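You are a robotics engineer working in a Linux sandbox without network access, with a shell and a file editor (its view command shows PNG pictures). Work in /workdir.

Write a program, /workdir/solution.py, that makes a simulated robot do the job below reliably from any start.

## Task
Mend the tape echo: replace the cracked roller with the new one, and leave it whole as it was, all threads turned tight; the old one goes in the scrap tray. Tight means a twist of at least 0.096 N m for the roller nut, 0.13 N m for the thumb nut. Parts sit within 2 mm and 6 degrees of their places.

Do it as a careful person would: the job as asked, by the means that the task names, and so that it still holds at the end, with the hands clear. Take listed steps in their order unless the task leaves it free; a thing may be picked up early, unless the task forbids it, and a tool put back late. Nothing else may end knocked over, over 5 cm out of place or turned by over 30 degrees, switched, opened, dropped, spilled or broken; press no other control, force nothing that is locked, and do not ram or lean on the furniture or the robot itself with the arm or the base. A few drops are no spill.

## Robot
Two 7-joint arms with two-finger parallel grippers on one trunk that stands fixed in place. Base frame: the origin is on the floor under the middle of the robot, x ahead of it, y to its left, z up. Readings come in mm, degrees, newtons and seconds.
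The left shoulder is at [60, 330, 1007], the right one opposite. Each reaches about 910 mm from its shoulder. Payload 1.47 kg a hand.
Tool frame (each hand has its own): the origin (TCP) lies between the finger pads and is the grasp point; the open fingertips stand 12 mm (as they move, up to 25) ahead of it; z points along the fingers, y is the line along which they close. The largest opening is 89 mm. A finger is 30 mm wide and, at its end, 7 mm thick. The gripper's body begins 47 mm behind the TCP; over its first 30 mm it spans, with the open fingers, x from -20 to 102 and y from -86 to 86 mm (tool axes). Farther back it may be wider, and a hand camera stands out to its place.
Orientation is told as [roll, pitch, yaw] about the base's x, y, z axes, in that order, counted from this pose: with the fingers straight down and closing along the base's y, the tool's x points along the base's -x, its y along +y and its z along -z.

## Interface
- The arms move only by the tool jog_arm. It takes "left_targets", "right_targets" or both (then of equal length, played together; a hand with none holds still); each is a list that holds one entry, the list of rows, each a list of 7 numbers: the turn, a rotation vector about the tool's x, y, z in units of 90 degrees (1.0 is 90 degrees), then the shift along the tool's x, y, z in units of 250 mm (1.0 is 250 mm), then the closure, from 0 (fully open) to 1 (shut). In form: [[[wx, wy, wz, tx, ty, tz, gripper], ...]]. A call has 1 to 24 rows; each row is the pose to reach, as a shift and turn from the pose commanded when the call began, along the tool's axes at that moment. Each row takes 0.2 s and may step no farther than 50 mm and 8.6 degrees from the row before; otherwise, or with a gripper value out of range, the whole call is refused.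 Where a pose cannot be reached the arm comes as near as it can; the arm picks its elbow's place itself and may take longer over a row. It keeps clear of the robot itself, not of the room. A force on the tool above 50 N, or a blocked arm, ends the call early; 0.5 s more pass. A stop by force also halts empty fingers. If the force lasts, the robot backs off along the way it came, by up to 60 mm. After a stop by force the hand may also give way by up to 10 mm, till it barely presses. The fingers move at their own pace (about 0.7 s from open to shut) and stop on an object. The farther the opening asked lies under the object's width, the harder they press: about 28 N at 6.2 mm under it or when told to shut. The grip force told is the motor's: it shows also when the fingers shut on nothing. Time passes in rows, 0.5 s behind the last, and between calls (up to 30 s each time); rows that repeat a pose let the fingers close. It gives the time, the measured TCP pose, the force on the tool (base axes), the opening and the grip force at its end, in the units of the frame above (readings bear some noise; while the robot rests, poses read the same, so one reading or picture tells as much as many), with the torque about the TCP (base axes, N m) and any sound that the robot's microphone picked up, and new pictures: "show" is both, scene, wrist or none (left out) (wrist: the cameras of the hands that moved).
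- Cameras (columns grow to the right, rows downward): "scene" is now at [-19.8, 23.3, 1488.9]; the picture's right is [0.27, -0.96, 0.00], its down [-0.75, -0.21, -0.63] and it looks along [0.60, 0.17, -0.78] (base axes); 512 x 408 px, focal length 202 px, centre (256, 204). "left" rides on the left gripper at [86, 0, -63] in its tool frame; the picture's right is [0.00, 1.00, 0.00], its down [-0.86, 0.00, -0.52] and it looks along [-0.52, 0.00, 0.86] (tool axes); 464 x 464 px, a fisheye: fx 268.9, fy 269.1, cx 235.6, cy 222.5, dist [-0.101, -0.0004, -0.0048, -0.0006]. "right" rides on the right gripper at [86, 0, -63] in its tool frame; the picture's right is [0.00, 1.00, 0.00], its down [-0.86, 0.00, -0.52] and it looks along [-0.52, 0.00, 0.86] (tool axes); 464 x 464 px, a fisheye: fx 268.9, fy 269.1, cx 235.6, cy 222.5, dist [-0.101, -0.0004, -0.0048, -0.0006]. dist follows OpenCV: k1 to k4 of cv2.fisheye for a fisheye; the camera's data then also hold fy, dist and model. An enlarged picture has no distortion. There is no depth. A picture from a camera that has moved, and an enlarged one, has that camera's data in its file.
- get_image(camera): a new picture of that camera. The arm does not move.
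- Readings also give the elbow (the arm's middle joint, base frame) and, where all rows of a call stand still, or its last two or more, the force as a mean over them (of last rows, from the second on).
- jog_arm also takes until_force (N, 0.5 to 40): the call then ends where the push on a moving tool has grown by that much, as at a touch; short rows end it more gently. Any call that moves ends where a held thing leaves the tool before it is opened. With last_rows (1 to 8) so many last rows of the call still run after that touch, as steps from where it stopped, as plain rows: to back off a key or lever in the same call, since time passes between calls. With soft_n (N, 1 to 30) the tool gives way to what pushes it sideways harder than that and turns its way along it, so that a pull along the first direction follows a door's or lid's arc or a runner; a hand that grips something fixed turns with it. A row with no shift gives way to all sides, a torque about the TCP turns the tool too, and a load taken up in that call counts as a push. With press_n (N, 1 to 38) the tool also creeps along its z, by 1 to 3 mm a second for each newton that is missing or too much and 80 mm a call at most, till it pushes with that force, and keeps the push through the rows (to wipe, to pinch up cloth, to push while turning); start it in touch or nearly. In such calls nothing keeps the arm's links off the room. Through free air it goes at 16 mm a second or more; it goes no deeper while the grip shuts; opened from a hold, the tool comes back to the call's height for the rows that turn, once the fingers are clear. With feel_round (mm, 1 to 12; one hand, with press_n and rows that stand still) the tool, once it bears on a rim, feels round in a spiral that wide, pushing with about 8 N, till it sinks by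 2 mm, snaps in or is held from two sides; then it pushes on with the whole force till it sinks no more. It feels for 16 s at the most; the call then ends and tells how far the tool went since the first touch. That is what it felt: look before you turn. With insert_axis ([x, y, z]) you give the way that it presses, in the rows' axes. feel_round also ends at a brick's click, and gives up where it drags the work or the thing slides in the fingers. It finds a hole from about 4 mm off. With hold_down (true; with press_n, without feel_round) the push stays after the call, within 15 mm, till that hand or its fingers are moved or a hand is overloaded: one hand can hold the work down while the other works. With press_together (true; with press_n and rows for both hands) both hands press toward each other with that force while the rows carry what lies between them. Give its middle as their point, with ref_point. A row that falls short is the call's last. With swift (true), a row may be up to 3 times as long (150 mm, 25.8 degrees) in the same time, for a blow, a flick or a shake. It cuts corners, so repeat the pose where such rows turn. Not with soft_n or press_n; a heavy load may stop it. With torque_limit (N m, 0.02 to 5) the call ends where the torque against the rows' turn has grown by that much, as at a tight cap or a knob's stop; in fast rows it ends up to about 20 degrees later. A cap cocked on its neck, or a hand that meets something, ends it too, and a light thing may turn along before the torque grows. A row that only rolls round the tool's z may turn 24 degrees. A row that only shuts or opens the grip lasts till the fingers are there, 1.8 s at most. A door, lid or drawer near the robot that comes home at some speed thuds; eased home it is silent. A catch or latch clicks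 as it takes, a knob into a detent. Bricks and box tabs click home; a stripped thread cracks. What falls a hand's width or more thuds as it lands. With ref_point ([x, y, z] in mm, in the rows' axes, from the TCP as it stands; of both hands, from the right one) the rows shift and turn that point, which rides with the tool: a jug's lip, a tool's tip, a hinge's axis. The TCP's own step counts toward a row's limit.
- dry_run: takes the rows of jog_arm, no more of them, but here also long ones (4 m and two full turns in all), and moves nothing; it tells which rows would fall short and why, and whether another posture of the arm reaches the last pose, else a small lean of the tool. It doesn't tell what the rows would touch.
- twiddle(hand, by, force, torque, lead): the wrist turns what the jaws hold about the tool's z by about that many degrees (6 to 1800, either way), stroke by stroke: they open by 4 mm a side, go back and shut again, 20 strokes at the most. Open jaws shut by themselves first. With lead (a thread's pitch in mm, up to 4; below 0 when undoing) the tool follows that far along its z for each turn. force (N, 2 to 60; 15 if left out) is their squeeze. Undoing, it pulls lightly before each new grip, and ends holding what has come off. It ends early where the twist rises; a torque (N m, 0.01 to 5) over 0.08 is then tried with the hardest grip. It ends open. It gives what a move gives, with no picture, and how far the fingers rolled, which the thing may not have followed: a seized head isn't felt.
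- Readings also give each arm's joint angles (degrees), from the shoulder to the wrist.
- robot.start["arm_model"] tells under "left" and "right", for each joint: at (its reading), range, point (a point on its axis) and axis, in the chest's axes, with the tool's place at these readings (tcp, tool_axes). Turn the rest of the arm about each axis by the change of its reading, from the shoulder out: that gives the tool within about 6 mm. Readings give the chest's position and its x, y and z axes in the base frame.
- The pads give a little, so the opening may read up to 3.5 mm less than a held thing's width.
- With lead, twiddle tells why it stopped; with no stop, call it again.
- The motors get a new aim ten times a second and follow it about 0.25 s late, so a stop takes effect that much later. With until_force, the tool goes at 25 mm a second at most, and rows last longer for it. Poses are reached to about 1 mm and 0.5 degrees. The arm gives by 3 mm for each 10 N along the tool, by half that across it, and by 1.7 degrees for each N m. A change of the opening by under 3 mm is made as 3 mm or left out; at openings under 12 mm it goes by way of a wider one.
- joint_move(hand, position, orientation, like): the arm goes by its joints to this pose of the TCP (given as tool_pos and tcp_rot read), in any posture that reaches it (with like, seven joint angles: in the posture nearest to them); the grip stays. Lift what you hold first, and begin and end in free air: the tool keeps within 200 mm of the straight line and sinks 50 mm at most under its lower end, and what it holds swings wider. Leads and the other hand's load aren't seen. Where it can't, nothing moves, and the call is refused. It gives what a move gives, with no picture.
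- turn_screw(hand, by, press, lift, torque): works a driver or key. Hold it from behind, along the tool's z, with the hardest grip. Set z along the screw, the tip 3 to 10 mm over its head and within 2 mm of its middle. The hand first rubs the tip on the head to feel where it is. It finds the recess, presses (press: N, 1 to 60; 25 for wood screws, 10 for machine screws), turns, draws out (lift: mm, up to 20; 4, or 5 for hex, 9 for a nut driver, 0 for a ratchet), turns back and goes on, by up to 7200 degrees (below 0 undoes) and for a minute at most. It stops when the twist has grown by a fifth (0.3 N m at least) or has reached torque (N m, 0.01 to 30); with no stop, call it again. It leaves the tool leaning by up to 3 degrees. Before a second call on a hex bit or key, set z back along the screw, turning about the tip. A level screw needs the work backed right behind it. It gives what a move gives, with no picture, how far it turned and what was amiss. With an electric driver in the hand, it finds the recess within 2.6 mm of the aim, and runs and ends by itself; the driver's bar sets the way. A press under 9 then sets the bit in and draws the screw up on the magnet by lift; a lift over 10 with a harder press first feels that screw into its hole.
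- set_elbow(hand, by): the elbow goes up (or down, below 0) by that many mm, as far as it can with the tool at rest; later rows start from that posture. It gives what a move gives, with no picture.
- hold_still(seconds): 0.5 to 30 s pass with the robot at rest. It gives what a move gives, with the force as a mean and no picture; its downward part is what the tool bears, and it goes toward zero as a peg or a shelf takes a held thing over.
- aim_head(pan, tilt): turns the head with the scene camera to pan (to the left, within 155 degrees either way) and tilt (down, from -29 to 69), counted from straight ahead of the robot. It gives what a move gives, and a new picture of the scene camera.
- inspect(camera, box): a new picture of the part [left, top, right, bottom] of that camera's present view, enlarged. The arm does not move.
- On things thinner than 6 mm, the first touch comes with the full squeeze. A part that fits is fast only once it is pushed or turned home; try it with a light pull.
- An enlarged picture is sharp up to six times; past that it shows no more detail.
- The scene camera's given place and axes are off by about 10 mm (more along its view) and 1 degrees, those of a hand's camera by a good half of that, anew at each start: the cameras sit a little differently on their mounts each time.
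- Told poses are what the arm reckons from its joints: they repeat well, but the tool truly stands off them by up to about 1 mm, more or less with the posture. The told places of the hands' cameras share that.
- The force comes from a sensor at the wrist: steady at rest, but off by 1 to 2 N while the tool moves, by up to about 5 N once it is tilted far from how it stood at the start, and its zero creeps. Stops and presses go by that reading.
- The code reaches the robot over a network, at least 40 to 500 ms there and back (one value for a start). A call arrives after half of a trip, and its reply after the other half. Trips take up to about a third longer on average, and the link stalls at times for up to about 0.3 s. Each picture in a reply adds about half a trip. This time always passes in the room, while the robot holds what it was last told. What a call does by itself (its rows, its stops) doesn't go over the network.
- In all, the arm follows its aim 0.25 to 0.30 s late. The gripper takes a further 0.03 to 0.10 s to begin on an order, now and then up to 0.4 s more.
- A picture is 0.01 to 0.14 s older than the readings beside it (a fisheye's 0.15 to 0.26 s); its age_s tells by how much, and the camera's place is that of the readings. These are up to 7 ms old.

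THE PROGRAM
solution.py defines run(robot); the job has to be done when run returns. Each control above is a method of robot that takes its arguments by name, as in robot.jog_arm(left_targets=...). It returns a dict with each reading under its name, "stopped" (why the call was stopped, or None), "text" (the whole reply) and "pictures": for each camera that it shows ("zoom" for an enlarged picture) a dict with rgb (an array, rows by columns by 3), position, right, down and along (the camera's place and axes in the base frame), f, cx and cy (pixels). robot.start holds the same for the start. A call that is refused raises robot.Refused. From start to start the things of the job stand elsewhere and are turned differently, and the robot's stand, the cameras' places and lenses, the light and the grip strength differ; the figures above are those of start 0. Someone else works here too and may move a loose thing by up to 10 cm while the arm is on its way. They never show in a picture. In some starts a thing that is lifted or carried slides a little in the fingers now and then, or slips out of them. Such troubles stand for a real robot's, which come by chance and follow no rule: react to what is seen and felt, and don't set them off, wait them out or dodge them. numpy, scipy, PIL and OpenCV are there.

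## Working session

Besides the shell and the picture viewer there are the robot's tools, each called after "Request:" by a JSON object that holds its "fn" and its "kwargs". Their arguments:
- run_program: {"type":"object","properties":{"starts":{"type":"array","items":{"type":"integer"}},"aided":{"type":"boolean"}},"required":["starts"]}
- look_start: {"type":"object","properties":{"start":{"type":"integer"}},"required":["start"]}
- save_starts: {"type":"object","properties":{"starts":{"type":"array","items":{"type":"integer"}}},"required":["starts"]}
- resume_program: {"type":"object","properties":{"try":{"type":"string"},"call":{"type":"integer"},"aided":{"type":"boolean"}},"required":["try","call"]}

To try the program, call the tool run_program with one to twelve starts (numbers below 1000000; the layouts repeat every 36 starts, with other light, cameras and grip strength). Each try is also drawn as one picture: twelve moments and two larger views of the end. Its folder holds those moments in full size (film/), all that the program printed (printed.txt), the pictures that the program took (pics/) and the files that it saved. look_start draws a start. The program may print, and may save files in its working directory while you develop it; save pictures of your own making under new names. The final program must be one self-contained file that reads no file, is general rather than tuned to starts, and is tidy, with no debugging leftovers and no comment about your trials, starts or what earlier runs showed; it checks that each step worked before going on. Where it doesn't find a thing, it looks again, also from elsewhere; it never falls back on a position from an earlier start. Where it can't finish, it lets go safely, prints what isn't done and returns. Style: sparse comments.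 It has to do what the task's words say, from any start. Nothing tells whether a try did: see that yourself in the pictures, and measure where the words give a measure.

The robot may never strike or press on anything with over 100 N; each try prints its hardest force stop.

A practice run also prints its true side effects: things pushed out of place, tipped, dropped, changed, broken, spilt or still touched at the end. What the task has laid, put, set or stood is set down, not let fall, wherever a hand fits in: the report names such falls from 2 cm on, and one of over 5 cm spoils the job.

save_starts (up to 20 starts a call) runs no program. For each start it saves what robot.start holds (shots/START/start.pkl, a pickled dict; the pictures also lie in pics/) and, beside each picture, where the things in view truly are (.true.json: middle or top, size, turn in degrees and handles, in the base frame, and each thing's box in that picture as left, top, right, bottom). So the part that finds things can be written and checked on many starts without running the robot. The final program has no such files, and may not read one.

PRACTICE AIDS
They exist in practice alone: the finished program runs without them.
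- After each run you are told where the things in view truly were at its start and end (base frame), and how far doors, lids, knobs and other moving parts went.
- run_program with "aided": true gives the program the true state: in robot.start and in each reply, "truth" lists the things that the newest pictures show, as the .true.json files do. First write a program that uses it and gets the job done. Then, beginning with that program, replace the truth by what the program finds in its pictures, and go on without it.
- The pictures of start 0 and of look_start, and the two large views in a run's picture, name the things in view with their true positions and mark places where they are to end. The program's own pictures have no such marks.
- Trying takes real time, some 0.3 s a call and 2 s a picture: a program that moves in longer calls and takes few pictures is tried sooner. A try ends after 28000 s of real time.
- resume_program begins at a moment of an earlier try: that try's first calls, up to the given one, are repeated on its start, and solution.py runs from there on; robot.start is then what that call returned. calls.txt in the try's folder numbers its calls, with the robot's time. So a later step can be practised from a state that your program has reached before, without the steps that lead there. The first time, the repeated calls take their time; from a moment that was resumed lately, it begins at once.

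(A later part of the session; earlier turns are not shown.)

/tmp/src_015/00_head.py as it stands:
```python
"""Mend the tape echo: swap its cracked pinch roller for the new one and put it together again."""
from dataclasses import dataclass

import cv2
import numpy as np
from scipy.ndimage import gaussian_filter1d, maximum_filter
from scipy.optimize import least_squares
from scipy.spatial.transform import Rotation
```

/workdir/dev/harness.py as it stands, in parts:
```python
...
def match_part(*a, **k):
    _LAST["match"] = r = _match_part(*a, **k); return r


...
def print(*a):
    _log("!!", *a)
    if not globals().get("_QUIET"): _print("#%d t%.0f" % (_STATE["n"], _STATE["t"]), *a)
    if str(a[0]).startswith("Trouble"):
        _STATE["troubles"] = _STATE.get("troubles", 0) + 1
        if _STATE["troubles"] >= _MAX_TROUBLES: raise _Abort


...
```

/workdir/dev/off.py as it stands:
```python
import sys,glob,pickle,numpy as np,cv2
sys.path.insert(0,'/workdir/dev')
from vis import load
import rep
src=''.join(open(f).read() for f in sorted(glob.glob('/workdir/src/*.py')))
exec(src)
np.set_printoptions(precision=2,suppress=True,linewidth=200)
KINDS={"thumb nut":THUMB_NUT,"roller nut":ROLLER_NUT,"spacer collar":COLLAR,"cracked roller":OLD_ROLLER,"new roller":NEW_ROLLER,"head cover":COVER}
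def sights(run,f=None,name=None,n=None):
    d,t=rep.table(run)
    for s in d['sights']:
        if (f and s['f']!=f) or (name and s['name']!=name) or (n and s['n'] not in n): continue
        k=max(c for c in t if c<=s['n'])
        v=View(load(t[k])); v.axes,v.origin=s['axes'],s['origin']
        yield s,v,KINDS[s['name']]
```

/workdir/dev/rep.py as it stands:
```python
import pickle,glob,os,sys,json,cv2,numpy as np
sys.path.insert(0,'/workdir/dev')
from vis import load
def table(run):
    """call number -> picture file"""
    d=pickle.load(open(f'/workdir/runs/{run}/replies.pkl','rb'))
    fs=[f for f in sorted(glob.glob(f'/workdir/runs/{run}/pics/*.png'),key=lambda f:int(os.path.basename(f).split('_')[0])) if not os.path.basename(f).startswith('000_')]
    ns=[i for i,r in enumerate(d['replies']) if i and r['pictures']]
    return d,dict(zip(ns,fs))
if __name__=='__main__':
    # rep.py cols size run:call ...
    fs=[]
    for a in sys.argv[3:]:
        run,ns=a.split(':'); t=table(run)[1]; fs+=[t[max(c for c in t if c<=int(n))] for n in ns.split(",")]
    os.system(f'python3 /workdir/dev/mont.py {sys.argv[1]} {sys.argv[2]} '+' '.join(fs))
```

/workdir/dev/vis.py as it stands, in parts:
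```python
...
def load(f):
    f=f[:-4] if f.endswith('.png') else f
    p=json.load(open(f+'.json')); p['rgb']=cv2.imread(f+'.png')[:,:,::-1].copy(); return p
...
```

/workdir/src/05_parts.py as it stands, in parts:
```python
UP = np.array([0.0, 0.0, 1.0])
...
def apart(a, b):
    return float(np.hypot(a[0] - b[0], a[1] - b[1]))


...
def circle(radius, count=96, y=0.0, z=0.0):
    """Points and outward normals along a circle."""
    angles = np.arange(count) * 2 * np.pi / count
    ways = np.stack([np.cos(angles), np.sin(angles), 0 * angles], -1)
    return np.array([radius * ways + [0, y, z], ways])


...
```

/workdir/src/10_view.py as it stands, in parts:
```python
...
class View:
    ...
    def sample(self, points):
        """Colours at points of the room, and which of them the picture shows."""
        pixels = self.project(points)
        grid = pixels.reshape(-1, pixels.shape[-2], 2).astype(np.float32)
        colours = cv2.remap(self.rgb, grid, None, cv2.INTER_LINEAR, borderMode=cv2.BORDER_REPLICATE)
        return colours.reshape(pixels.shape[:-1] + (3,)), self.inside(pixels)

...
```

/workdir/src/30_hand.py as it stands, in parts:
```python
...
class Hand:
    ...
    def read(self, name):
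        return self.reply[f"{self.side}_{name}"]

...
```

```bash
cd /workdir && cat > /tmp/a.py <<'E'
exec(open('/workdir/dev/off.py').read())
import os,collections
from multiprocessing import Pool
def one(run):
    out=[]; seen=set()
    try: it=list(sights(run,'sight'))
    except Exception as e: return out
    for s,v,k in it:
        if s['found'] is None or s['truth'] is None or k.length or 'note_grip' in s['stack'] or 'calib' in s['stack']: continue
        c=np.array(s['truth'][0]); p=s['found'][0]
        if apart(c,p)>3 or s['truth'][1] not in (0,180) or abs(c[2]-k.height/2-p[2])>2.5: continue
        sc={n:float(match_part(v,kk,p,0,8,1)[0][0]) for n,kk in KINDS.items() if not kk.length and n!='cracked roller'}
        top=p+k.height*UP
        col=lambda r: np.median(v.sample(top+circle(r,24)[0])[0],0)
        out.append((run,s['name'],p[2]<745,sc,col(0.37*k.width),col(5.6)))
    return out
runs=[os.path.basename(r) for r in sorted(glob.glob('runs/01[678]_*'))]
with Pool(2) as P: R=sum(P.map(one,runs),[])
pickle.dump(R,open('/tmp/R.pkl','wb'))
E
time python3 /tmp/a.py; cat > /tmp/b.py <<'E'
import pickle,numpy as np
np.set_printoptions(precision=2,suppress=True,linewidth=200)
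R=pickle.load(open('/tmp/R.pkl','rb')); q=lambda x:np.percentile(x,[0,2,50,98,100])
for n in sorted({r[1] for r in R}):
  for loose in (True,False):
    rs=[r for r in R if r[1]==n and r[2]==loose]
    if not rs: continue
    c=np.array([r[4] for r in rs]); b=np.array([r[5] for r in rs])
    print(n,'table' if loose else 'up',len(rs),'warm',q((c[:,0]-c[:,2])/(c[:,0]+c[:,2]+6)),'red',q(c[:,0]),'r/bush',q(c[:,0]/b[:,0]) if 'ed roller' in n or 'new' in n else '')
    if loose: print('     ',{k[:8]:str(q([r[3][k] for r in rs])) for k in rs[0][3]})
E
python3 /tmp/b.py
```

```text
cracked roller table 78 warm [0.2  0.26 0.44 0.52 0.53] red [ 57.03  67.23  96.06 163.   182.11] r/bush [0.44 0.54 0.97 1.29 1.92]
      {'thumb nu': '[0.31 0.32 0.36 0.49 0.51]', 'roller n': '[0.3  0.3  0.35 0.48 0.48]', 'spacer c': '[0.33 0.33 0.37 0.54 0.59]', 'new roll': '[0.66 0.67 0.73 0.87 0.94]'}
cracked roller up 70 warm [0.3  0.33 0.43 0.49 0.5 ] red [ 53.67  56.47  82.19 120.2  122.36] r/bush [0.72 0.75 0.94 1.13 1.17]
new roller table 94 warm [-0.03 -0.03  0.07  0.14  0.15] red [16.14 18.89 39.99 56.9  59.81] r/bush [0.14 0.15 0.33 0.41 0.43]
      {'thumb nu': '[0.44 0.45 0.49 0.54 0.54]', 'roller n': '[0.41 0.44 0.47 0.53 0.54]', 'spacer c': '[0.47 0.47 0.56 0.73 0.73]', 'new roll': '[0.82 0.84 0.89 0.96 0.97]'}
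new roller up 1 warm [0.11 0.11 0.11 0.11 0.11] red [41.01 41.01 41.01 41.01 41.01] r/bush [0.39 0.39 0.39 0.39 0.39]
roller nut table 98 warm [-0.01  0.02  0.57  0.66  0.67] red [ 65.36  74.   113.25 255.   255.  ] r/bush 
      {'thumb nu': '[0.6  0.65 0.71 0.85 0.88]', 'roller n': '[0.82 0.82 0.91 0.99 0.99]', 'spacer c': '[0.34 0.39 0.45 0.57 0.59]', 'new roll': '[0.24 0.26 0.3  0.39 0.41]'}
roller nut up 102 warm [0.45 0.53 0.58 0.63 0.65] red [ 53.25  54.83  83.44 144.92 180.72] r/bush 
spacer collar table 116 warm [0.01 0.02 0.1  0.17 0.18] red [ 90.89  99.67 157.25 251.18 254.99] r/bush 
      {'thumb nu': '[0.51 0.55 0.63 0.76 0.79]', 'roller n': '[0.59 0.62 0.72 0.93 0.94]', 'spacer c': '[0.81 0.82 0.9  0.98 0.99]', 'new roll': '[0.29 0.31 0.41 0.47 0.48]'}
spacer collar up 72 warm [0.02 0.03 0.11 0.16 0.17] red [ 89.64  94.46 139.97 208.36 214.89] r/bush 
thumb nut table 172 warm [-0.03 -0.01  0.07  0.16  0.17] red [ 79.86  86.89 131.73 254.89 255.  ] r/bush 
      {'thumb nu': '[0.81 0.89 0.93 0.99 1.  ]', 'roller n': '[0.48 0.49 0.53 0.62 0.64]', 'spacer c': '[0.36 0.37 0.4  0.48 0.48]', 'new roll': '[0.24 0.26 0.29 0.39 0.41]'}
thumb nut up 188 warm [-0.02 -0.01  0.07  0.13  0.14] red [ 64.92  68.51  96.62 148.11 174.34] r/bush 
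real	0m23.182s
user	0m36.364s
sys	0m2.447s
```

```bash
cd /workdir; wc -l src/*.py; cat dev/build.sh; cat src/00_head.py src/05_parts.py
```

```text
   11 src/00_head.py
   97 src/05_parts.py
  124 src/10_view.py
  102 src/20_find.py
   63 src/25_askew.py
  201 src/30_hand.py
  320 src/40_bench.py
  374 src/50_job.py
 1292 total
#!/bin/bash
# build.sh dev|final [extra files]
cd /workdir; m=$1; shift
if [ "$m" = final ]; then cat src/*.py > solution.py; else cat src/*.py "$@" dev/harness.py > solution.py; fi
python3 -m py_compile solution.py && wc -l solution.py
"""Mend the tape echo: swap its cracked pinch roller for the new one and put it together again."""
from contextlib import suppress
from dataclasses import dataclass, replace

import cv2
import numpy as np
from scipy.linalg import block_diag
from scipy.ndimage import gaussian_filter1d, maximum_filter
from scipy.optimize import least_squares
from scipy.spatial.transform import Rotation

UP = np.array([0.0, 0.0, 1.0])
DOWN = np.diag([-1.0, 1.0, -1.0])

# The echo's own frame lies on the table midway between the two studs, x to its back, y to its left (mm).
DECK, COVER_TOP, STUD_TIP, SPINDLE_TIP = 56.0, 99.0, 107.0, 89.2
STUD_Y, SPINDLE_Y = 75.0, -25.0
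# Boxes as x from, x to, y from, y to, top.
BODY = (-60, 150, -150, 150, DECK)
CHAMBER = (62, 135, -102, 102, 73)
FITTINGS = ((-77, -60, -50, 50, 42), (17, 26, -105, 105, 76), (3, 18, 8, 63, 72), (-6, 6, 69, 81, STUD_TIP),
            (-6, 6, -81, -69, STUD_TIP), (-4, 4, -29, -21, SPINDLE_TIP))
TRAY_X, TRAY_Y, TRAY_FLOOR, TRAY_RIM = 45.0, 60.0, 4.0, 25.0
CARRY, LANE = 126.0, -34.0    # height of a carried part, and x of the clear strip along the deck
ASIDES = (-6, 6, -11, 11)     # how far off the fingers' middle a part may be taken where it is hemmed in
TRIES = 8


class Trouble(Exception):
    """A step has not worked out."""


class Missing(Trouble):
    """A part has been looked for everywhere in vain."""


def turn_z(yaw):
    return Rotation.from_euler("z", yaw, degrees=True).as_matrix()


def apart(a, b):
    return float(np.hypot(a[0] - b[0], a[1] - b[1]))


def level(place, z):
    return np.array([place[0], place[1], z], float)


def circle(radius, count=96, y=0.0, z=0.0):
    """Points and outward normals along a circle."""
    angles = np.arange(count) * 2 * np.pi / count
    ways = np.stack([np.cos(angles), np.sin(angles), 0 * angles], -1)
    return np.array([radius * ways + [0, y, z], ways])


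def rectangle(x0, x1, y0, y1, pitch):
    """Points and outward normals along a rectangle."""
    xs, ys = np.arange(x0 + pitch / 2, x1, pitch), np.arange(y0 + pitch / 2, y1, pitch)
    edges = [((x, y, 0), (0, way, 0)) for y, way in ((y0, -1), (y1, 1)) for x in xs]
    edges += [((x, y, 0), (way, 0, 0)) for x, way in ((x0, -1), (x1, 1)) for y in ys]
    return np.array(edges, float).swapaxes(0, 1)


@dataclass(frozen=True, eq=False)
class Kind:
    width: float
    height: float
    edges: tuple            # the outlines on its top, the sharpest first
    warmth: tuple = (-1, 1)  # how much more red than blue its face may be
    bite: float = 2.0       # height of the fingertips over its underside in a grip
    aside: float = 0.0      # how far off the fingers' middle it is held, to spare the tape
    eye: float = 3.3        # radius of the ring in its middle
    length: float = 0.0     # if it is not round
    hollow: float = 0.0     # depth of the recess under its top
    twist: float = 0.0      # N m to which it is tightened

    @property
    def span(self):
        """The length of its middle line."""
        return max(0.0, self.length - self.width)

    @property
    def opening(self):
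        """The opening with which the fingers pass round it."""
        return self.width + 9


BORE = np.hstack([circle(3.3, 48, z=-1), circle(4.3, 48)])
LID = np.hstack([rectangle(-27.8, 27.8, -91.8, 91.8, 2), *(circle(3.75, 24, y) for y in (-STUD_Y, STUD_Y)),
                 *(rectangle(x - 0.9, x + 0.9, -50.5, 50.5, 3.5) for x in (-6, 0, 6))])
THUMB_NUT = Kind(24, 12, (circle(3.3), circle(11.4)), twist=0.2)
ROLLER_NUT = Kind(21, 10, (circle(3.3), circle(10.0)), twist=0.15)
COLLAR = Kind(17, 8, (np.hstack([BORE, circle(8.45, 48), circle(9, 48, z=-0.55)]),))
NEW_ROLLER = Kind(27, 14, (circle(7.0), BORE, circle(13.8, z=-0.8)), warmth=(-1, 0.38), bite=7, aside=5, eye=7)
OLD_ROLLER = replace(NEW_ROLLER, warmth=(0.1, 1))
COVER = Kind(56, 15, (LID,), bite=3, length=184, hollow=12)


@dataclass(eq=False)
class Part:
    name: str
    kind: Kind
    seat: np.ndarray        # places are those of the middle of the underside
    tip: float              # level of the end of the stud or spindle that it sits on
    place: np.ndarray
    yaw: float = 0.0
    fitted: bool = True
    lost: bool = False
```

```bash
cd /workdir; cat src/10_view.py src/20_find.py
```

```text
def camera_axes(picture):
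    return np.array([picture["right"], picture["down"], picture["along"]], float)


class View:
    """A picture with its camera; mount is the correction (turn in degrees, shift in mm, camera axes)."""

    def __init__(self, picture, mount=None):
        self.picture = picture
        self.rgb = np.ascontiguousarray(picture["rgb"], np.float32)
        told = camera_axes(picture)
        mount = np.zeros(6) if mount is None else mount
        self.axes = Rotation.from_rotvec(mount[:3], degrees=True).as_matrix().T @ told
        self.origin = np.array(picture["position"], float) + mount[3:] @ told
        self.focal = np.array([picture["f"], picture.get("fy", picture["f"])], float)
        self.centre = np.array([picture["cx"], picture["cy"]], float) - 0.5
        self.bend = picture["dist"] if picture.get("model") == "fisheye" else None

    def project(self, points):
        v = (np.asarray(points, float) - self.origin) @ self.axes.T
        side = np.maximum(np.hypot(v[..., 0], v[..., 1]), 1e-9)
        angle = np.arctan2(side, v[..., 2])
        if self.bend is None:
            spread = np.tan(np.minimum(angle, 1.5))
        else:
            spread = angle * (1 + sum(k * angle ** (2 * i + 2) for i, k in enumerate(self.bend)))
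            spread = np.where(angle < 1.02, spread, 10.0)
        return self.centre + self.focal * v[..., :2] * (spread / side)[..., None]

    def inside(self, pixels, margin=1):
        rows, cols = self.rgb.shape[:2]
        return np.all((pixels >= margin) & (pixels <= np.array([cols, rows]) - 1 - margin), -1)

    def sample(self, points):
        """Colours at points of the room, and which of them the picture shows."""
        pixels = self.project(points)
        grid = pixels.reshape(-1, pixels.shape[-2], 2).astype(np.float32)
        colours = cv2.remap(self.rgb, grid, None, cv2.INTER_LINEAR, borderMode=cv2.BORDER_REPLICATE)
        return colours.reshape(pixels.shape[:-1] + (3,)), self.inside(pixels)

    def grain(self, point):
        """Millimetres per pixel at a point."""
        return np.linalg.norm(np.asarray(point) - self.origin) / self.focal[0]


def level_grid(centre, half, step):
    n = int(np.ceil(half / step))
    x, y = np.meshgrid(*[np.arange(-n, n + 1) * step] * 2, indexing="ij")
    return np.asarray(centre, float) + np.stack([x, y, 0 * x], -1)


def edge_field(colours, shown):
    """Edge strength, levelled off to 0..1, times the doubled angle of the edge's normal."""
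    soft = cv2.GaussianBlur(np.sqrt(colours + 4), (0, 0), 1.1)
    gx, gy = np.gradient(soft, axis=(0, 1))
    field = ((gx + 1j * gy) ** 2).sum(-1)
    size = np.abs(field)
    floor = max(6 * np.median(size[shown]), 0.004) if shown.any() else 1.0
    return field / (size + floor) * cv2.erode(shown.astype(np.uint8), np.ones((5, 5), np.uint8))


def match_edges(field, offsets, normals):
    """Summed agreement of the field with a shape's edges (offsets in cells), for each cell as the shape's origin."""
    n = int(np.ceil(np.abs(offsets).max())) + 1
    kernel = np.zeros((2 * n + 1, 2 * n + 1), complex)
    cells = np.rint(offsets).astype(int) + n
    np.add.at(kernel, (cells[:, 0], cells[:, 1]), (normals[:, 0] + 1j * normals[:, 1]) ** 2)
    return sum(cv2.filter2D(np.float32(f(field)), -1, np.float32(f(kernel)), borderType=cv2.BORDER_CONSTANT)
               for f in (np.real, np.imag))


def match_shape(view, layers, centre, half, step, yaws, count=1):
    """The best scores, places and yaws of a shape, given as (height, edges) layers over the level of centre."""
    size = max(np.linalg.norm(edges[0], axis=1).max() for _, edges in layers)
    total = sum(len(edges[0]) for _, edges in layers)
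    grid = level_grid(centre, half + size + 3 * step, step)
    scores = np.zeros((len(yaws), *grid.shape[:2]))
    for height, edges in layers:
        field, ray = edge_field(*view.sample(grid + height * UP)), centre + height * UP - view.origin
        for score, yaw in zip(scores, yaws):
            points, normals = edges @ turn_z(yaw).T
            score += match_edges(field, (points - points[:, 2:] * ray / ray[2]) / step, normals) / total
    score = np.where(np.abs(grid - centre).max(-1) <= half, scores.max(0), -2)
    peaks = score == maximum_filter(score, 2 * int(4 / step) + 3)
    order = np.argsort(-score[peaks])[:count]
    return list(zip(score[peaks][order], grid[peaks][order], np.asarray(yaws, float)[scores.argmax(0)[peaks][order]]))


def edge_offsets(view, points, normals, band):
    """How far along its normal each point is from the picture's nearest strong edge, and how clear that is."""
    step = max(0.04, 0.5 * view.grain(points.mean(0)))
    n = int(np.ceil(band / step)) + 3
    offsets = np.arange(-n, n + 1) * step
    colours, shown = view.sample(points[:, None] + normals[:, None] * offsets[:, None])
    slope = np.linalg.norm(gaussian_filter1d(colours, 1.5, axis=1, order=1, mode="nearest"), axis=-1)
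    slope[~shown.all(1)] = 0
    k = 3 + (slope * np.exp(-0.5 * (offsets / band) ** 2))[:, 3:-3].argmax(1)
    a, b, c = (slope[np.arange(len(points)), k + i] for i in (-1, 0, 1))
    fine = np.clip(0.5 * (a - c) / np.minimum(a - 2 * b + c, -1e-6), -1, 1)
    return offsets[k] + step * fine, np.minimum(b / (0.5 * np.median(b) + 0.3), 1), step


def fit_edges(view, edges, place, yaw, slack, axes=np.eye(3)):
    """Move a flat shape onto the picture's edges. Gives its shift (mm), turn (degrees) and swell (mm) as seven
    numbers, held back by their slack along the given axes, and the share of its edges that agree."""
    frame = block_diag(axes, axes, 1)
    change, hold = np.zeros(7), frame @ np.diag(0.04 / np.square(slack)) @ frame.T
    for band in (1.0, 0.7, 0.5, 0.5):
        turn = Rotation.from_rotvec(change[3:6], degrees=True).as_matrix() @ turn_z(yaw)
        normals = edges[1] @ turn.T
        arms = edges[0] @ turn.T + change[6] * normals
        rays = place + change[:3] + arms - view.origin
        offsets, clear, step = edge_offsets(view, view.origin + rays, normals, band)
        ways = normals - turn[:, 2] * ((normals * rays).sum(1) / (rays @ turn[:, 2]))[:, None]
        design = np.column_stack([ways, np.radians(np.cross(arms, ways)), np.ones(len(ways))])
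        update = np.zeros(7)
        for spread in (band, 0.3, 0.2, 0.12, 0.12):
            weight = clear / (1 + ((offsets - design @ update) / max(spread, step)) ** 2) ** 2
            update = np.linalg.solve(design.T @ (design * weight[:, None]) + hold,
                                     design.T @ (weight * offsets) - hold @ change)
        change += update
    return change, weight.mean()


def match_echo(view, centre, half, rises, yaws, step):
    """Score, place and yaw of the closed tape echo."""
    top = np.hstack([rectangle(-28, 28, -92, 92, 6), circle(11.5, 12, STUD_Y), circle(11.5, 12, -STUD_Y)])
    layers = [(DECK, rectangle(-55, 145, -141, 141, 6)), (COVER_TOP + 4, top)]
    return max((match_shape(view, layers, centre + rise * UP, half, step, yaws)[0] for rise in rises),
               key=lambda found: found[0])


def refine_echo(view, centre, yaw):
    return match_echo(view, centre, 25, np.arange(-20, 21, 4), yaw + np.arange(-4, 4.1, 1), 2.5)


def match_part(view, kind, place, yaw, half, count, swing=5):
    """The likeliest places and yaws of a part on the level of place, with their scores."""
    step = max(0.35, 0.8 * view.grain(place), (kind.length + half) / 250 if kind.length else 0)
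    yaws = yaw + np.arange(-swing, swing + 0.1, 0.6 * step) if kind.length else [yaw]
    return match_shape(view, [(kind.height, np.hstack(kind.edges))], place, half, step, yaws, count)


def best_match(view, kind, places, yaw, half):
    return max((match_part(view, kind, place, yaw, half, 1, 0)[0] for place in places), key=lambda match: match[0])


def has_colour(view, kind, top):
    red, _, blue = np.median(view.sample(top + circle(0.37 * kind.width, 24)[0])[0], 0)
    return kind.warmth[0] < (red - blue) / (red + blue + 6) < kind.warmth[1]


def sight(view, kind, place, yaw, half, least=0.5):
    """The place and yaw of a part on the level of place and no farther from it than half, or None."""
    slack = (3, 3, 1, 0.3, 0.01, 2, 0.5) if kind.length else (3, 3, 0.01, 0.01, 0.01, 0.01, 0.5)
    for score, found, turned in match_part(view, kind, place, yaw, half, 3):
        top = found + kind.height * UP
        change, share = fit_edges(view, kind.edges[0], top, turned, slack, turn_z(turned))
        if score > least and share > 0.3 and abs(change[6]) < 0.8 and has_colour(view, kind, top):
            return level(found + change[:3], place[2]), turned + change[5]
    return None


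def find_rise(view, kind, seat, yaw, highest):
    """How high a part that is threaded on its stud or spindle sits over its seat, or None."""
    score, found, _ = best_match(view, kind, seat + np.outer(np.arange(-1, highest, 1.0), UP), yaw, 1.1)
    top = level(seat, found[2] + kind.height)
    slack = (0.5, 0.5, 3, 1, 1, 1, 0.01) if kind.length else (0.15, 0.15, 3, 0.01, 0.01, 0.01, 0.5)
    change, share = fit_edges(view, kind.edges[0], top, yaw, slack)
    if score > 0.3 and share > 0.3 and np.hypot(*change[:2]) < 2 and has_colour(view, kind, top):
        return found[2] - seat[2] + change[2] + kind.span / 2 * abs(np.radians(change[3:5] @ turn_z(yaw)[:2, 0]))
    return None


def find_lie(view, kind, place, yaw, axes):
    """The shift (mm) and turn (degrees) of a gripped part's top from where it should be, as six numbers, or None.
    Of a small part only the slide along the fingers can be told."""
    play, slack = (6, (3, 0.3, 3, 0.3, 5, 0.3, 0.01)) if kind.length else (0, (0.05, 0.05, 3, 0.01, 0.01, 0.01, 0.5))
    score, found, _ = best_match(view, kind, place + np.outer(np.arange(-10, 10.1, 0.5), axes[:, 2]), yaw, play)
    change, share = fit_edges(view, np.hstack(kind.edges), found + kind.height * UP, yaw, slack, axes)
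    return change[:6] + np.r_[found - place, 0, 0, 0] if score > 0.2 and share > 0.3 else None


def find_mark(view, top, half):
    """Where a thumb nut's top seems to be, though the camera may be nearer or farther than it is told to be."""
    tall = THUMB_NUT.height * UP
    places = view.origin + np.outer(np.arange(0.76, 1.3, 0.03), top - view.origin) - tall
    seen = sight(view, THUMB_NUT, best_match(view, THUMB_NUT, places, 0, half)[1], 0, 2)
    return seen and seen[0] + tall


def find_tray(view, centre, half):
    """The middle of the red tray's floor and its yaw, or None."""
    step = 3
    grid = level_grid(centre + 0.7 * TRAY_RIM * UP, half, step)
    colours, shown = view.sample(grid)
    red = shown & (colours[..., 0] > 2.1 * colours[..., 1:].max(-1) + 8)
    red = cv2.morphologyEx(red.astype(np.uint8), cv2.MORPH_OPEN, np.ones((3, 3), np.uint8))
    for contour in cv2.findContours(red, cv2.RETR_EXTERNAL, cv2.CHAIN_APPROX_SIMPLE)[0]:
        (col, row), sides, angle = cv2.minAreaRect(contour)
        if 1.55 * TRAY_X < min(sides) * step and 1.65 * TRAY_Y < max(sides) * step < 2.5 * TRAY_Y:
            return level(grid[round(row), round(col)], centre[2] + TRAY_FLOOR), 90 * (sides[0] < sides[1]) - angle
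    return None


def table_colour(view, grid, sample):
    """Which cells show the same colour as most of the sample cells."""
    colours, shown = view.sample(grid)
    hue = np.log(cv2.blur(colours, (3, 3)) + 6)
    hue -= hue.mean(-1, keepdims=True)
    usual = np.median(hue[shown & sample], 0)
    return shown & (np.linalg.norm(hue - usual, axis=-1) < 0.08 + 0.3 * np.linalg.norm(usual))


def fit_mount(sightings, top):
    """A hand camera's mount and the place of a mark at known height, from its pixel in several pictures."""
    def misfit(x):
        views = [View(picture, x[:6]) for picture, _ in sightings]
        errors = [(view.project(level(x[6:], top[2])) - pixel) * view.grain(top)
                  for view, (_, pixel) in zip(views, sightings)]
        return np.concatenate(errors + [0.13 * x[:3], 0.016 * x[3:6]])

    fit = least_squares(misfit, np.r_[np.zeros(6), top[:2]], loss="soft_l1", f_scale=0.2)
    return fit.x[:6], level(fit.x[6:], top[2]), float(np.median(np.abs(fit.fun[:-6])))
```

```bash
cd /workdir; cat src/25_askew.py src/30_hand.py
```

```text
def pose_axes(poses):
    """A pose is the middle of a part, its tilt as a level rotation vector, and its yaw."""
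    return (Rotation.from_rotvec(poses[..., 3:] * [1, 1, 0], degrees=True)
            * Rotation.from_rotvec(poses[..., 3:] * UP, degrees=True)).as_matrix()


def solid_edges(kind):
    """Points and tangents of the edges that show of a part, from its middle; a round one has its y toward the eye."""
    radius, half = kind.width / 2 - 0.3, kind.height / 2
    if kind.length:
        points, normals = kind.edges[0][:, ::3]
        return np.array([points + half * UP, np.cross(UP, normals)])
    face = np.hstack([circle(radius, 24, z=half), circle(kind.eye, 12, z=half)])
    points, normals = np.hstack([face, circle(radius, 24, z=-half)[:, 1:12]])
    sides = [((x, 0, z), UP) for x in (-radius, radius) for z in np.linspace(-half, half, 6)[1:-1]]
    return np.hstack([[points, np.cross(UP, normals)], np.swapaxes(sides, 0, 1)])


class Tracing:
    """The edges of a picture, drawn on a level grid."""

    def __init__(self, view, centre, half, step):
        grid = level_grid(centre, half, step)
        self.field = edge_field(*view.sample(grid))
        self.origin, self.corner, self.step = view.origin, grid[0, 0] - view.origin, step

    def scores(self, kind, poses):
        """How well a part's edges agree with the picture in each pose; one straight line counts for little."""
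        rays, axes = poses[:, :3] - self.origin, pose_axes(poses).swapaxes(1, 2)
        if not kind.length:
            z = -axes[:, 2] * np.sign((axes[:, 2] * rays).sum(1, keepdims=True))
            x = np.cross(z, rays)
            x /= np.linalg.norm(x, axis=1, keepdims=True) + 1e-9
            axes = np.stack([x, np.cross(z, x), z], 1)
        points, tangents = solid_edges(kind)[:, None] @ axes
        points += rays[:, None]
        points /= points[..., 2:]
        tangents = (tangents - tangents[..., 2:] * points) @ [1, 1j, 0] + 1e-6
        cells = np.rint((points * self.corner[2] - self.corner) / self.step).clip(0, len(self.field) - 1).astype(int)
        weights = np.abs(tangents)
        ways = -(tangents / weights) ** 2
        main = np.average(ways, 1, weights)
        agreement = self.field[cells[..., 0], cells[..., 1]] * (ways - 0.7 * main[:, None]).conj()
        return np.average(agreement.real, 1, weights) / (1 - 0.7 * np.minimum(np.abs(main), 0.6) ** 2)


def fit_poses(views, kind, swarms, spread, random):
    """Breed each swarm of poses toward what the pictures show; gives the best score and pose of each, best first."""
    middles = np.vstack(swarms)[:, :3]
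    centre, half = middles.mean(0), 0.6 * np.ptp(middles, axis=0).max() + 0.7 * kind.length + 40
    swarms, best = list(swarms), {}
    for step in (4, 2.5, 1.5, 0.8) if kind.length else (1.0, 0.6):
        tracings = [Tracing(view, centre, half, step) for view in views]
        for index in [*range(len(swarms))] * 7:
            poses = swarms[index]
            scores = np.sort([tracing.scores(kind, poses) for tracing in tracings], 0)[len(views) // 4:].mean(0)
            poses = poses[np.argsort(-scores)[:40]]
            best[index] = scores.max(), poses[0]
            changes = random.normal(size=(15, *poses.shape)) * random.random((15, len(poses), 1))
            swarms[index] = np.vstack([poses, *(poses + changes * spread * step)])
    return sorted(best.values(), key=lambda fit: -fit[0])


def fingertip(opening):
    """How far the fingertips stand ahead of the TCP."""
    return np.sqrt(56.9 ** 2 - (opening / 2 - 8) ** 2) - 31.65


def grip_point(kind):
    """Where the middle of a gripped part's underside lies in the tool's frame."""
    return np.array([kind.aside, 0, fingertip(kind.width) + kind.bite])


def gripper_points(opening):
    """Points of the tool's frame that fill the undersides of fingers, knuckles, body and camera, and its sight line."""
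    half = opening / 2
    slabs = ((-15, 15, half + 8, fingertip(opening)), (-15, 15, half + 15, 0), (-19, 19, half + 42, -15),
             (-20, 105, 86, -45), (-45, 135, 86, -75), (15, 25, 8, 0), (30, 45, 5, -15), (45, 60, 3, -30))
    return np.array([(x, y, z) for x0, x1, side, z in slabs
                     for x in np.linspace(x0, x1, 2 + (x1 - x0) // 12) for y in np.linspace(-side, side, 13)])


class Hand:
    """One arm. Its pose is the place of a working point, the turn about the upright (counted the way that
    the wrist has room for) and a lean that lengthens its reach."""

    WRIST_REACH, WRIST_OUT, WRIST_UP = 645.0, 76.0, 247.0
    REST_TURN, REST_JOINTS = 40, [0, -3, 0, 115, 0, 68, -140]

    def __init__(self, robot, side):
        self.robot, self.side, self.reply = robot, side, robot.start
        self.sign = 1 if side == "left" else -1
        joint = np.array(robot.start["arm_model"][side]["point"][0])
        self.shoulder = np.array(robot.start["chest position"]) + joint @ np.array(robot.start["chest axes"])
        self.rest_place = self.shoulder + [460, 0, 0]
        self.lens = robot.start["pictures"][side]
        tcp, axes = self.measured()
        self.eye = camera_axes(self.lens) @ (self.lens["position"] - tcp)
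        self.lens_pose = tcp, axes
        self.mount = np.zeros(6)
        self.point = np.zeros(3)
        self.closure = 0.0
        self.load = None
        self.settled = True
        self.pose = self.measured_pose()

    def read(self, name):
        return self.reply[f"{self.side}_{name}"]

    def measured(self):
        turn = Rotation.from_euler("xyz", self.read("tcp_rot"), degrees=True).as_matrix()
        return np.array(self.read("tool_pos"), float), turn @ DOWN

    def measured_pose(self):
        tcp, axes = self.measured()
        tilt = np.cross(axes[:, 2], UP)
        lean = np.degrees(tilt / np.sinc(np.arcsin(np.linalg.norm(tilt)) / np.pi))
        upright = Rotation.from_rotvec(-lean, degrees=True).as_matrix() @ axes @ DOWN
        turn = self.sign * np.degrees(np.arctan2(upright[1, 0], upright[0, 0]))
        turn += 360 * round((self.read("joint angles")[6] + 160 - turn) / 360)
        return np.r_[tcp, turn, lean]

    def attitude(self, turn, lean):
        return Rotation.from_rotvec(lean, degrees=True).as_matrix() @ turn_z(self.sign * turn) @ DOWN

    @property
    def turn(self):
        return self.pose[3]

    @property
    def lean(self):
        return self.pose[4:]

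    @property
    def place(self):
        return self.pose[:3] + self.attitude(self.turn, self.lean) @ self.point

    @property
    def actual(self):
        tcp, axes = self.measured()
        return tcp + axes @ self.point

    def lean_for(self, place, turn):
        """The least lean with which the working point gets to place."""
        away = place - self.attitude(turn, np.zeros(3)) @ (self.point * [1, 1, 0]) - self.shoulder
        angles = np.radians(np.arange(0, 45, 0.25))
        length = self.WRIST_UP + self.point[2]
        out = np.hypot(*away[:2]) - self.WRIST_OUT * np.cos(angles) - length * np.sin(angles)
        up = away[2] + length * np.cos(angles) - self.WRIST_OUT * np.sin(angles)
        angle = angles[np.maximum(np.hypot(out, up), self.WRIST_REACH).argmin()]
        return np.degrees(angle) * np.cross(away, UP) / np.hypot(*away[:2])

    def turns(self, place, yaw, step):
        """The turns that the wrist has room for at place, in steps from the given yaw."""
        away = place - self.shoulder
        least = 10 + self.sign * np.degrees(np.arctan2(away[1], away[0]))
        return np.arange(least + (self.sign * yaw - least) % step, least + 325, step)

    def take(self, reply):
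        self.reply, self.settled = reply, False
        part = self.load
        if part and not self.holds(part):
            self.load, self.pose = None, self.measured_pose()
            part.place, part.fitted, part.lost = self.place, False, True
            raise Trouble(f"the {part.name} has slipped out of the fingers")

    def jog(self, rows, **options):
        self.take(self.robot.jog_arm(**{f"{self.side}_targets": [np.array(rows).tolist()]}, **options))

    def settle(self):
        """Let the arm come to rest, and draw the commanded pose toward the measured one."""
        if not self.settled:
            self.take(self.robot.hold_still(seconds=0.5))
            miss = self.measured_pose() - self.pose
            self.pose = self.pose + miss * (1 if np.abs(miss).max() > 1 else 0.35)
            self.settled = True

    def go(self, place=None, turn=None, lean=None, step=40.0, hold=0, **guard):
        """Move the working point in a straight line; tells whether a guard has ended the move."""
        place = self.place if place is None else place
        turn = self.turn if turn is None else turn
        begin = np.r_[self.place, self.turn, self.lean]
        way = np.r_[place, turn, self.lean_for(place, turn) if lean is None else lean] - begin
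        count = int(max(np.linalg.norm(way[:3]) / step, (abs(way[3]) + np.linalg.norm(way[4:])) / 8)) + 1
        shares = np.minimum(np.arange(1, count + hold + 1) / count, 1)

        def pose_at(share):
            pose = begin + share * way
            return np.r_[pose[:3] - self.attitude(pose[3], pose[4:]) @ self.point, pose[3:]]

        for stretch in np.array_split(shares, (len(shares) + 20) // 21):
            self.jog([self.row(pose_at(share)) for share in stretch], **guard)
            stopped, self.pose = self.reply["stopped"], pose_at(stretch[-1])
            miss = np.linalg.norm(self.measured()[0] - self.pose[:3])
            if stopped and "until_force" in guard:
                self.pose = pose_at((self.actual - begin[:3]) @ way[:3] / (way[:3] @ way[:3]))
            elif stopped or miss > 3 or "press_n" in guard:
                self.pose = self.measured_pose()
            if not guard and (stopped or miss > 15):
                raise Trouble(f"the {self.side} hand did not get where it should ({stopped or 'out of reach'})")
            if stopped:
                return True
        return False

    def row(self, pose):
        axes = self.attitude(self.turn, self.lean)
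        turn = Rotation.from_matrix(axes.T @ self.attitude(pose[3], pose[4:])).as_rotvec(degrees=True)
        return [*turn / 90, *(pose[:3] - self.pose[:3]) @ axes / 250, self.closure]

    def straighten(self):
        """Bring the elbow back over the arm's line once it has wandered off."""
        joints = self.read("joint angles")
        if abs(joints[2]) > 30 and joints[1] > 15:
            self.take(self.robot.set_elbow(hand=self.side, by=150))

    def rest(self):
        """From free air, take up the posture that leaves the joints most room."""
        if np.abs(np.subtract(self.read("joint angles"), self.REST_JOINTS)).max() > 20:
            self.take(self.robot.joint_move(hand=self.side, position=self.rest_place.tolist(),
                                            orientation=[0, 0, self.sign * self.REST_TURN], like=self.REST_JOINTS))
            self.pose = np.r_[self.rest_place, self.REST_TURN, 0, 0, 0]

    def fingers(self, opening):
        self.closure = float(np.clip(1 - opening / 89, 0, 1))
        self.jog([[0] * 6 + [self.closure]] * 2)

    def holds(self, part):
        return self.read("finger_force") > 5 and abs(self.read("opening") - part.kind.width) < 4

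    def twiddle(self, by, **options):
        self.take(self.robot.twiddle(hand=self.side, by=by, force=20, lead=float(np.sign(by)), **options))
        self.closure = 1.0 if self.read("finger_force") > 5 else 1 - self.read("opening") / 89
        self.pose = self.measured_pose()

    def snap(self, box=None):
        if box is None:
            return dict(self.robot.get_image(camera=self.side)["pictures"][self.side], box=None)
        return dict(self.robot.inspect(camera=self.side, box=box)["pictures"]["zoom"], box=box)

    def survey(self, box=None):
        """A picture, with its camera set where the tool's own readings put it."""
        self.settle()
        picture = self.snap(box)
        return View(dict(picture, position=self.measured()[0] + self.eye @ camera_axes(picture)), self.mount)

    def look(self, centre, half, length=0.0, yaw=0.0):
        """The sharpest picture of what lies within half of a point, or of a line of that length through it."""
        self.settle()
        (tcp, axes), (lens_tcp, lens_axes), lens = self.measured(), self.lens_pose, View(self.lens, self.mount)
        points = centre + np.vstack([circle(half, 12, y)[0] for y in (-length / 2, length / 2)]) @ turn_z(yaw).T
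        points = lens_tcp + (points - tcp) @ axes @ lens_axes.T
        ends = np.array(lens.rgb.shape[1::-1])
        pixels = np.clip(lens.project(points), 0, ends)
        size = int(max(np.ptp(pixels, axis=0).max(), 78))
        if size > 270:
            return self.survey()
        left, top = np.clip((pixels.min(0) + pixels.max(0) - size) / 2, 0, ends - size).astype(int).tolist()
        return self.survey([left, top, left + size, top + size])

    def look_again(self, view):
        """The same picture anew, as if the hand had not moved since."""
        return View(dict(view.picture, rgb=self.snap(view.picture["box"])["rgb"]), self.mount)
```

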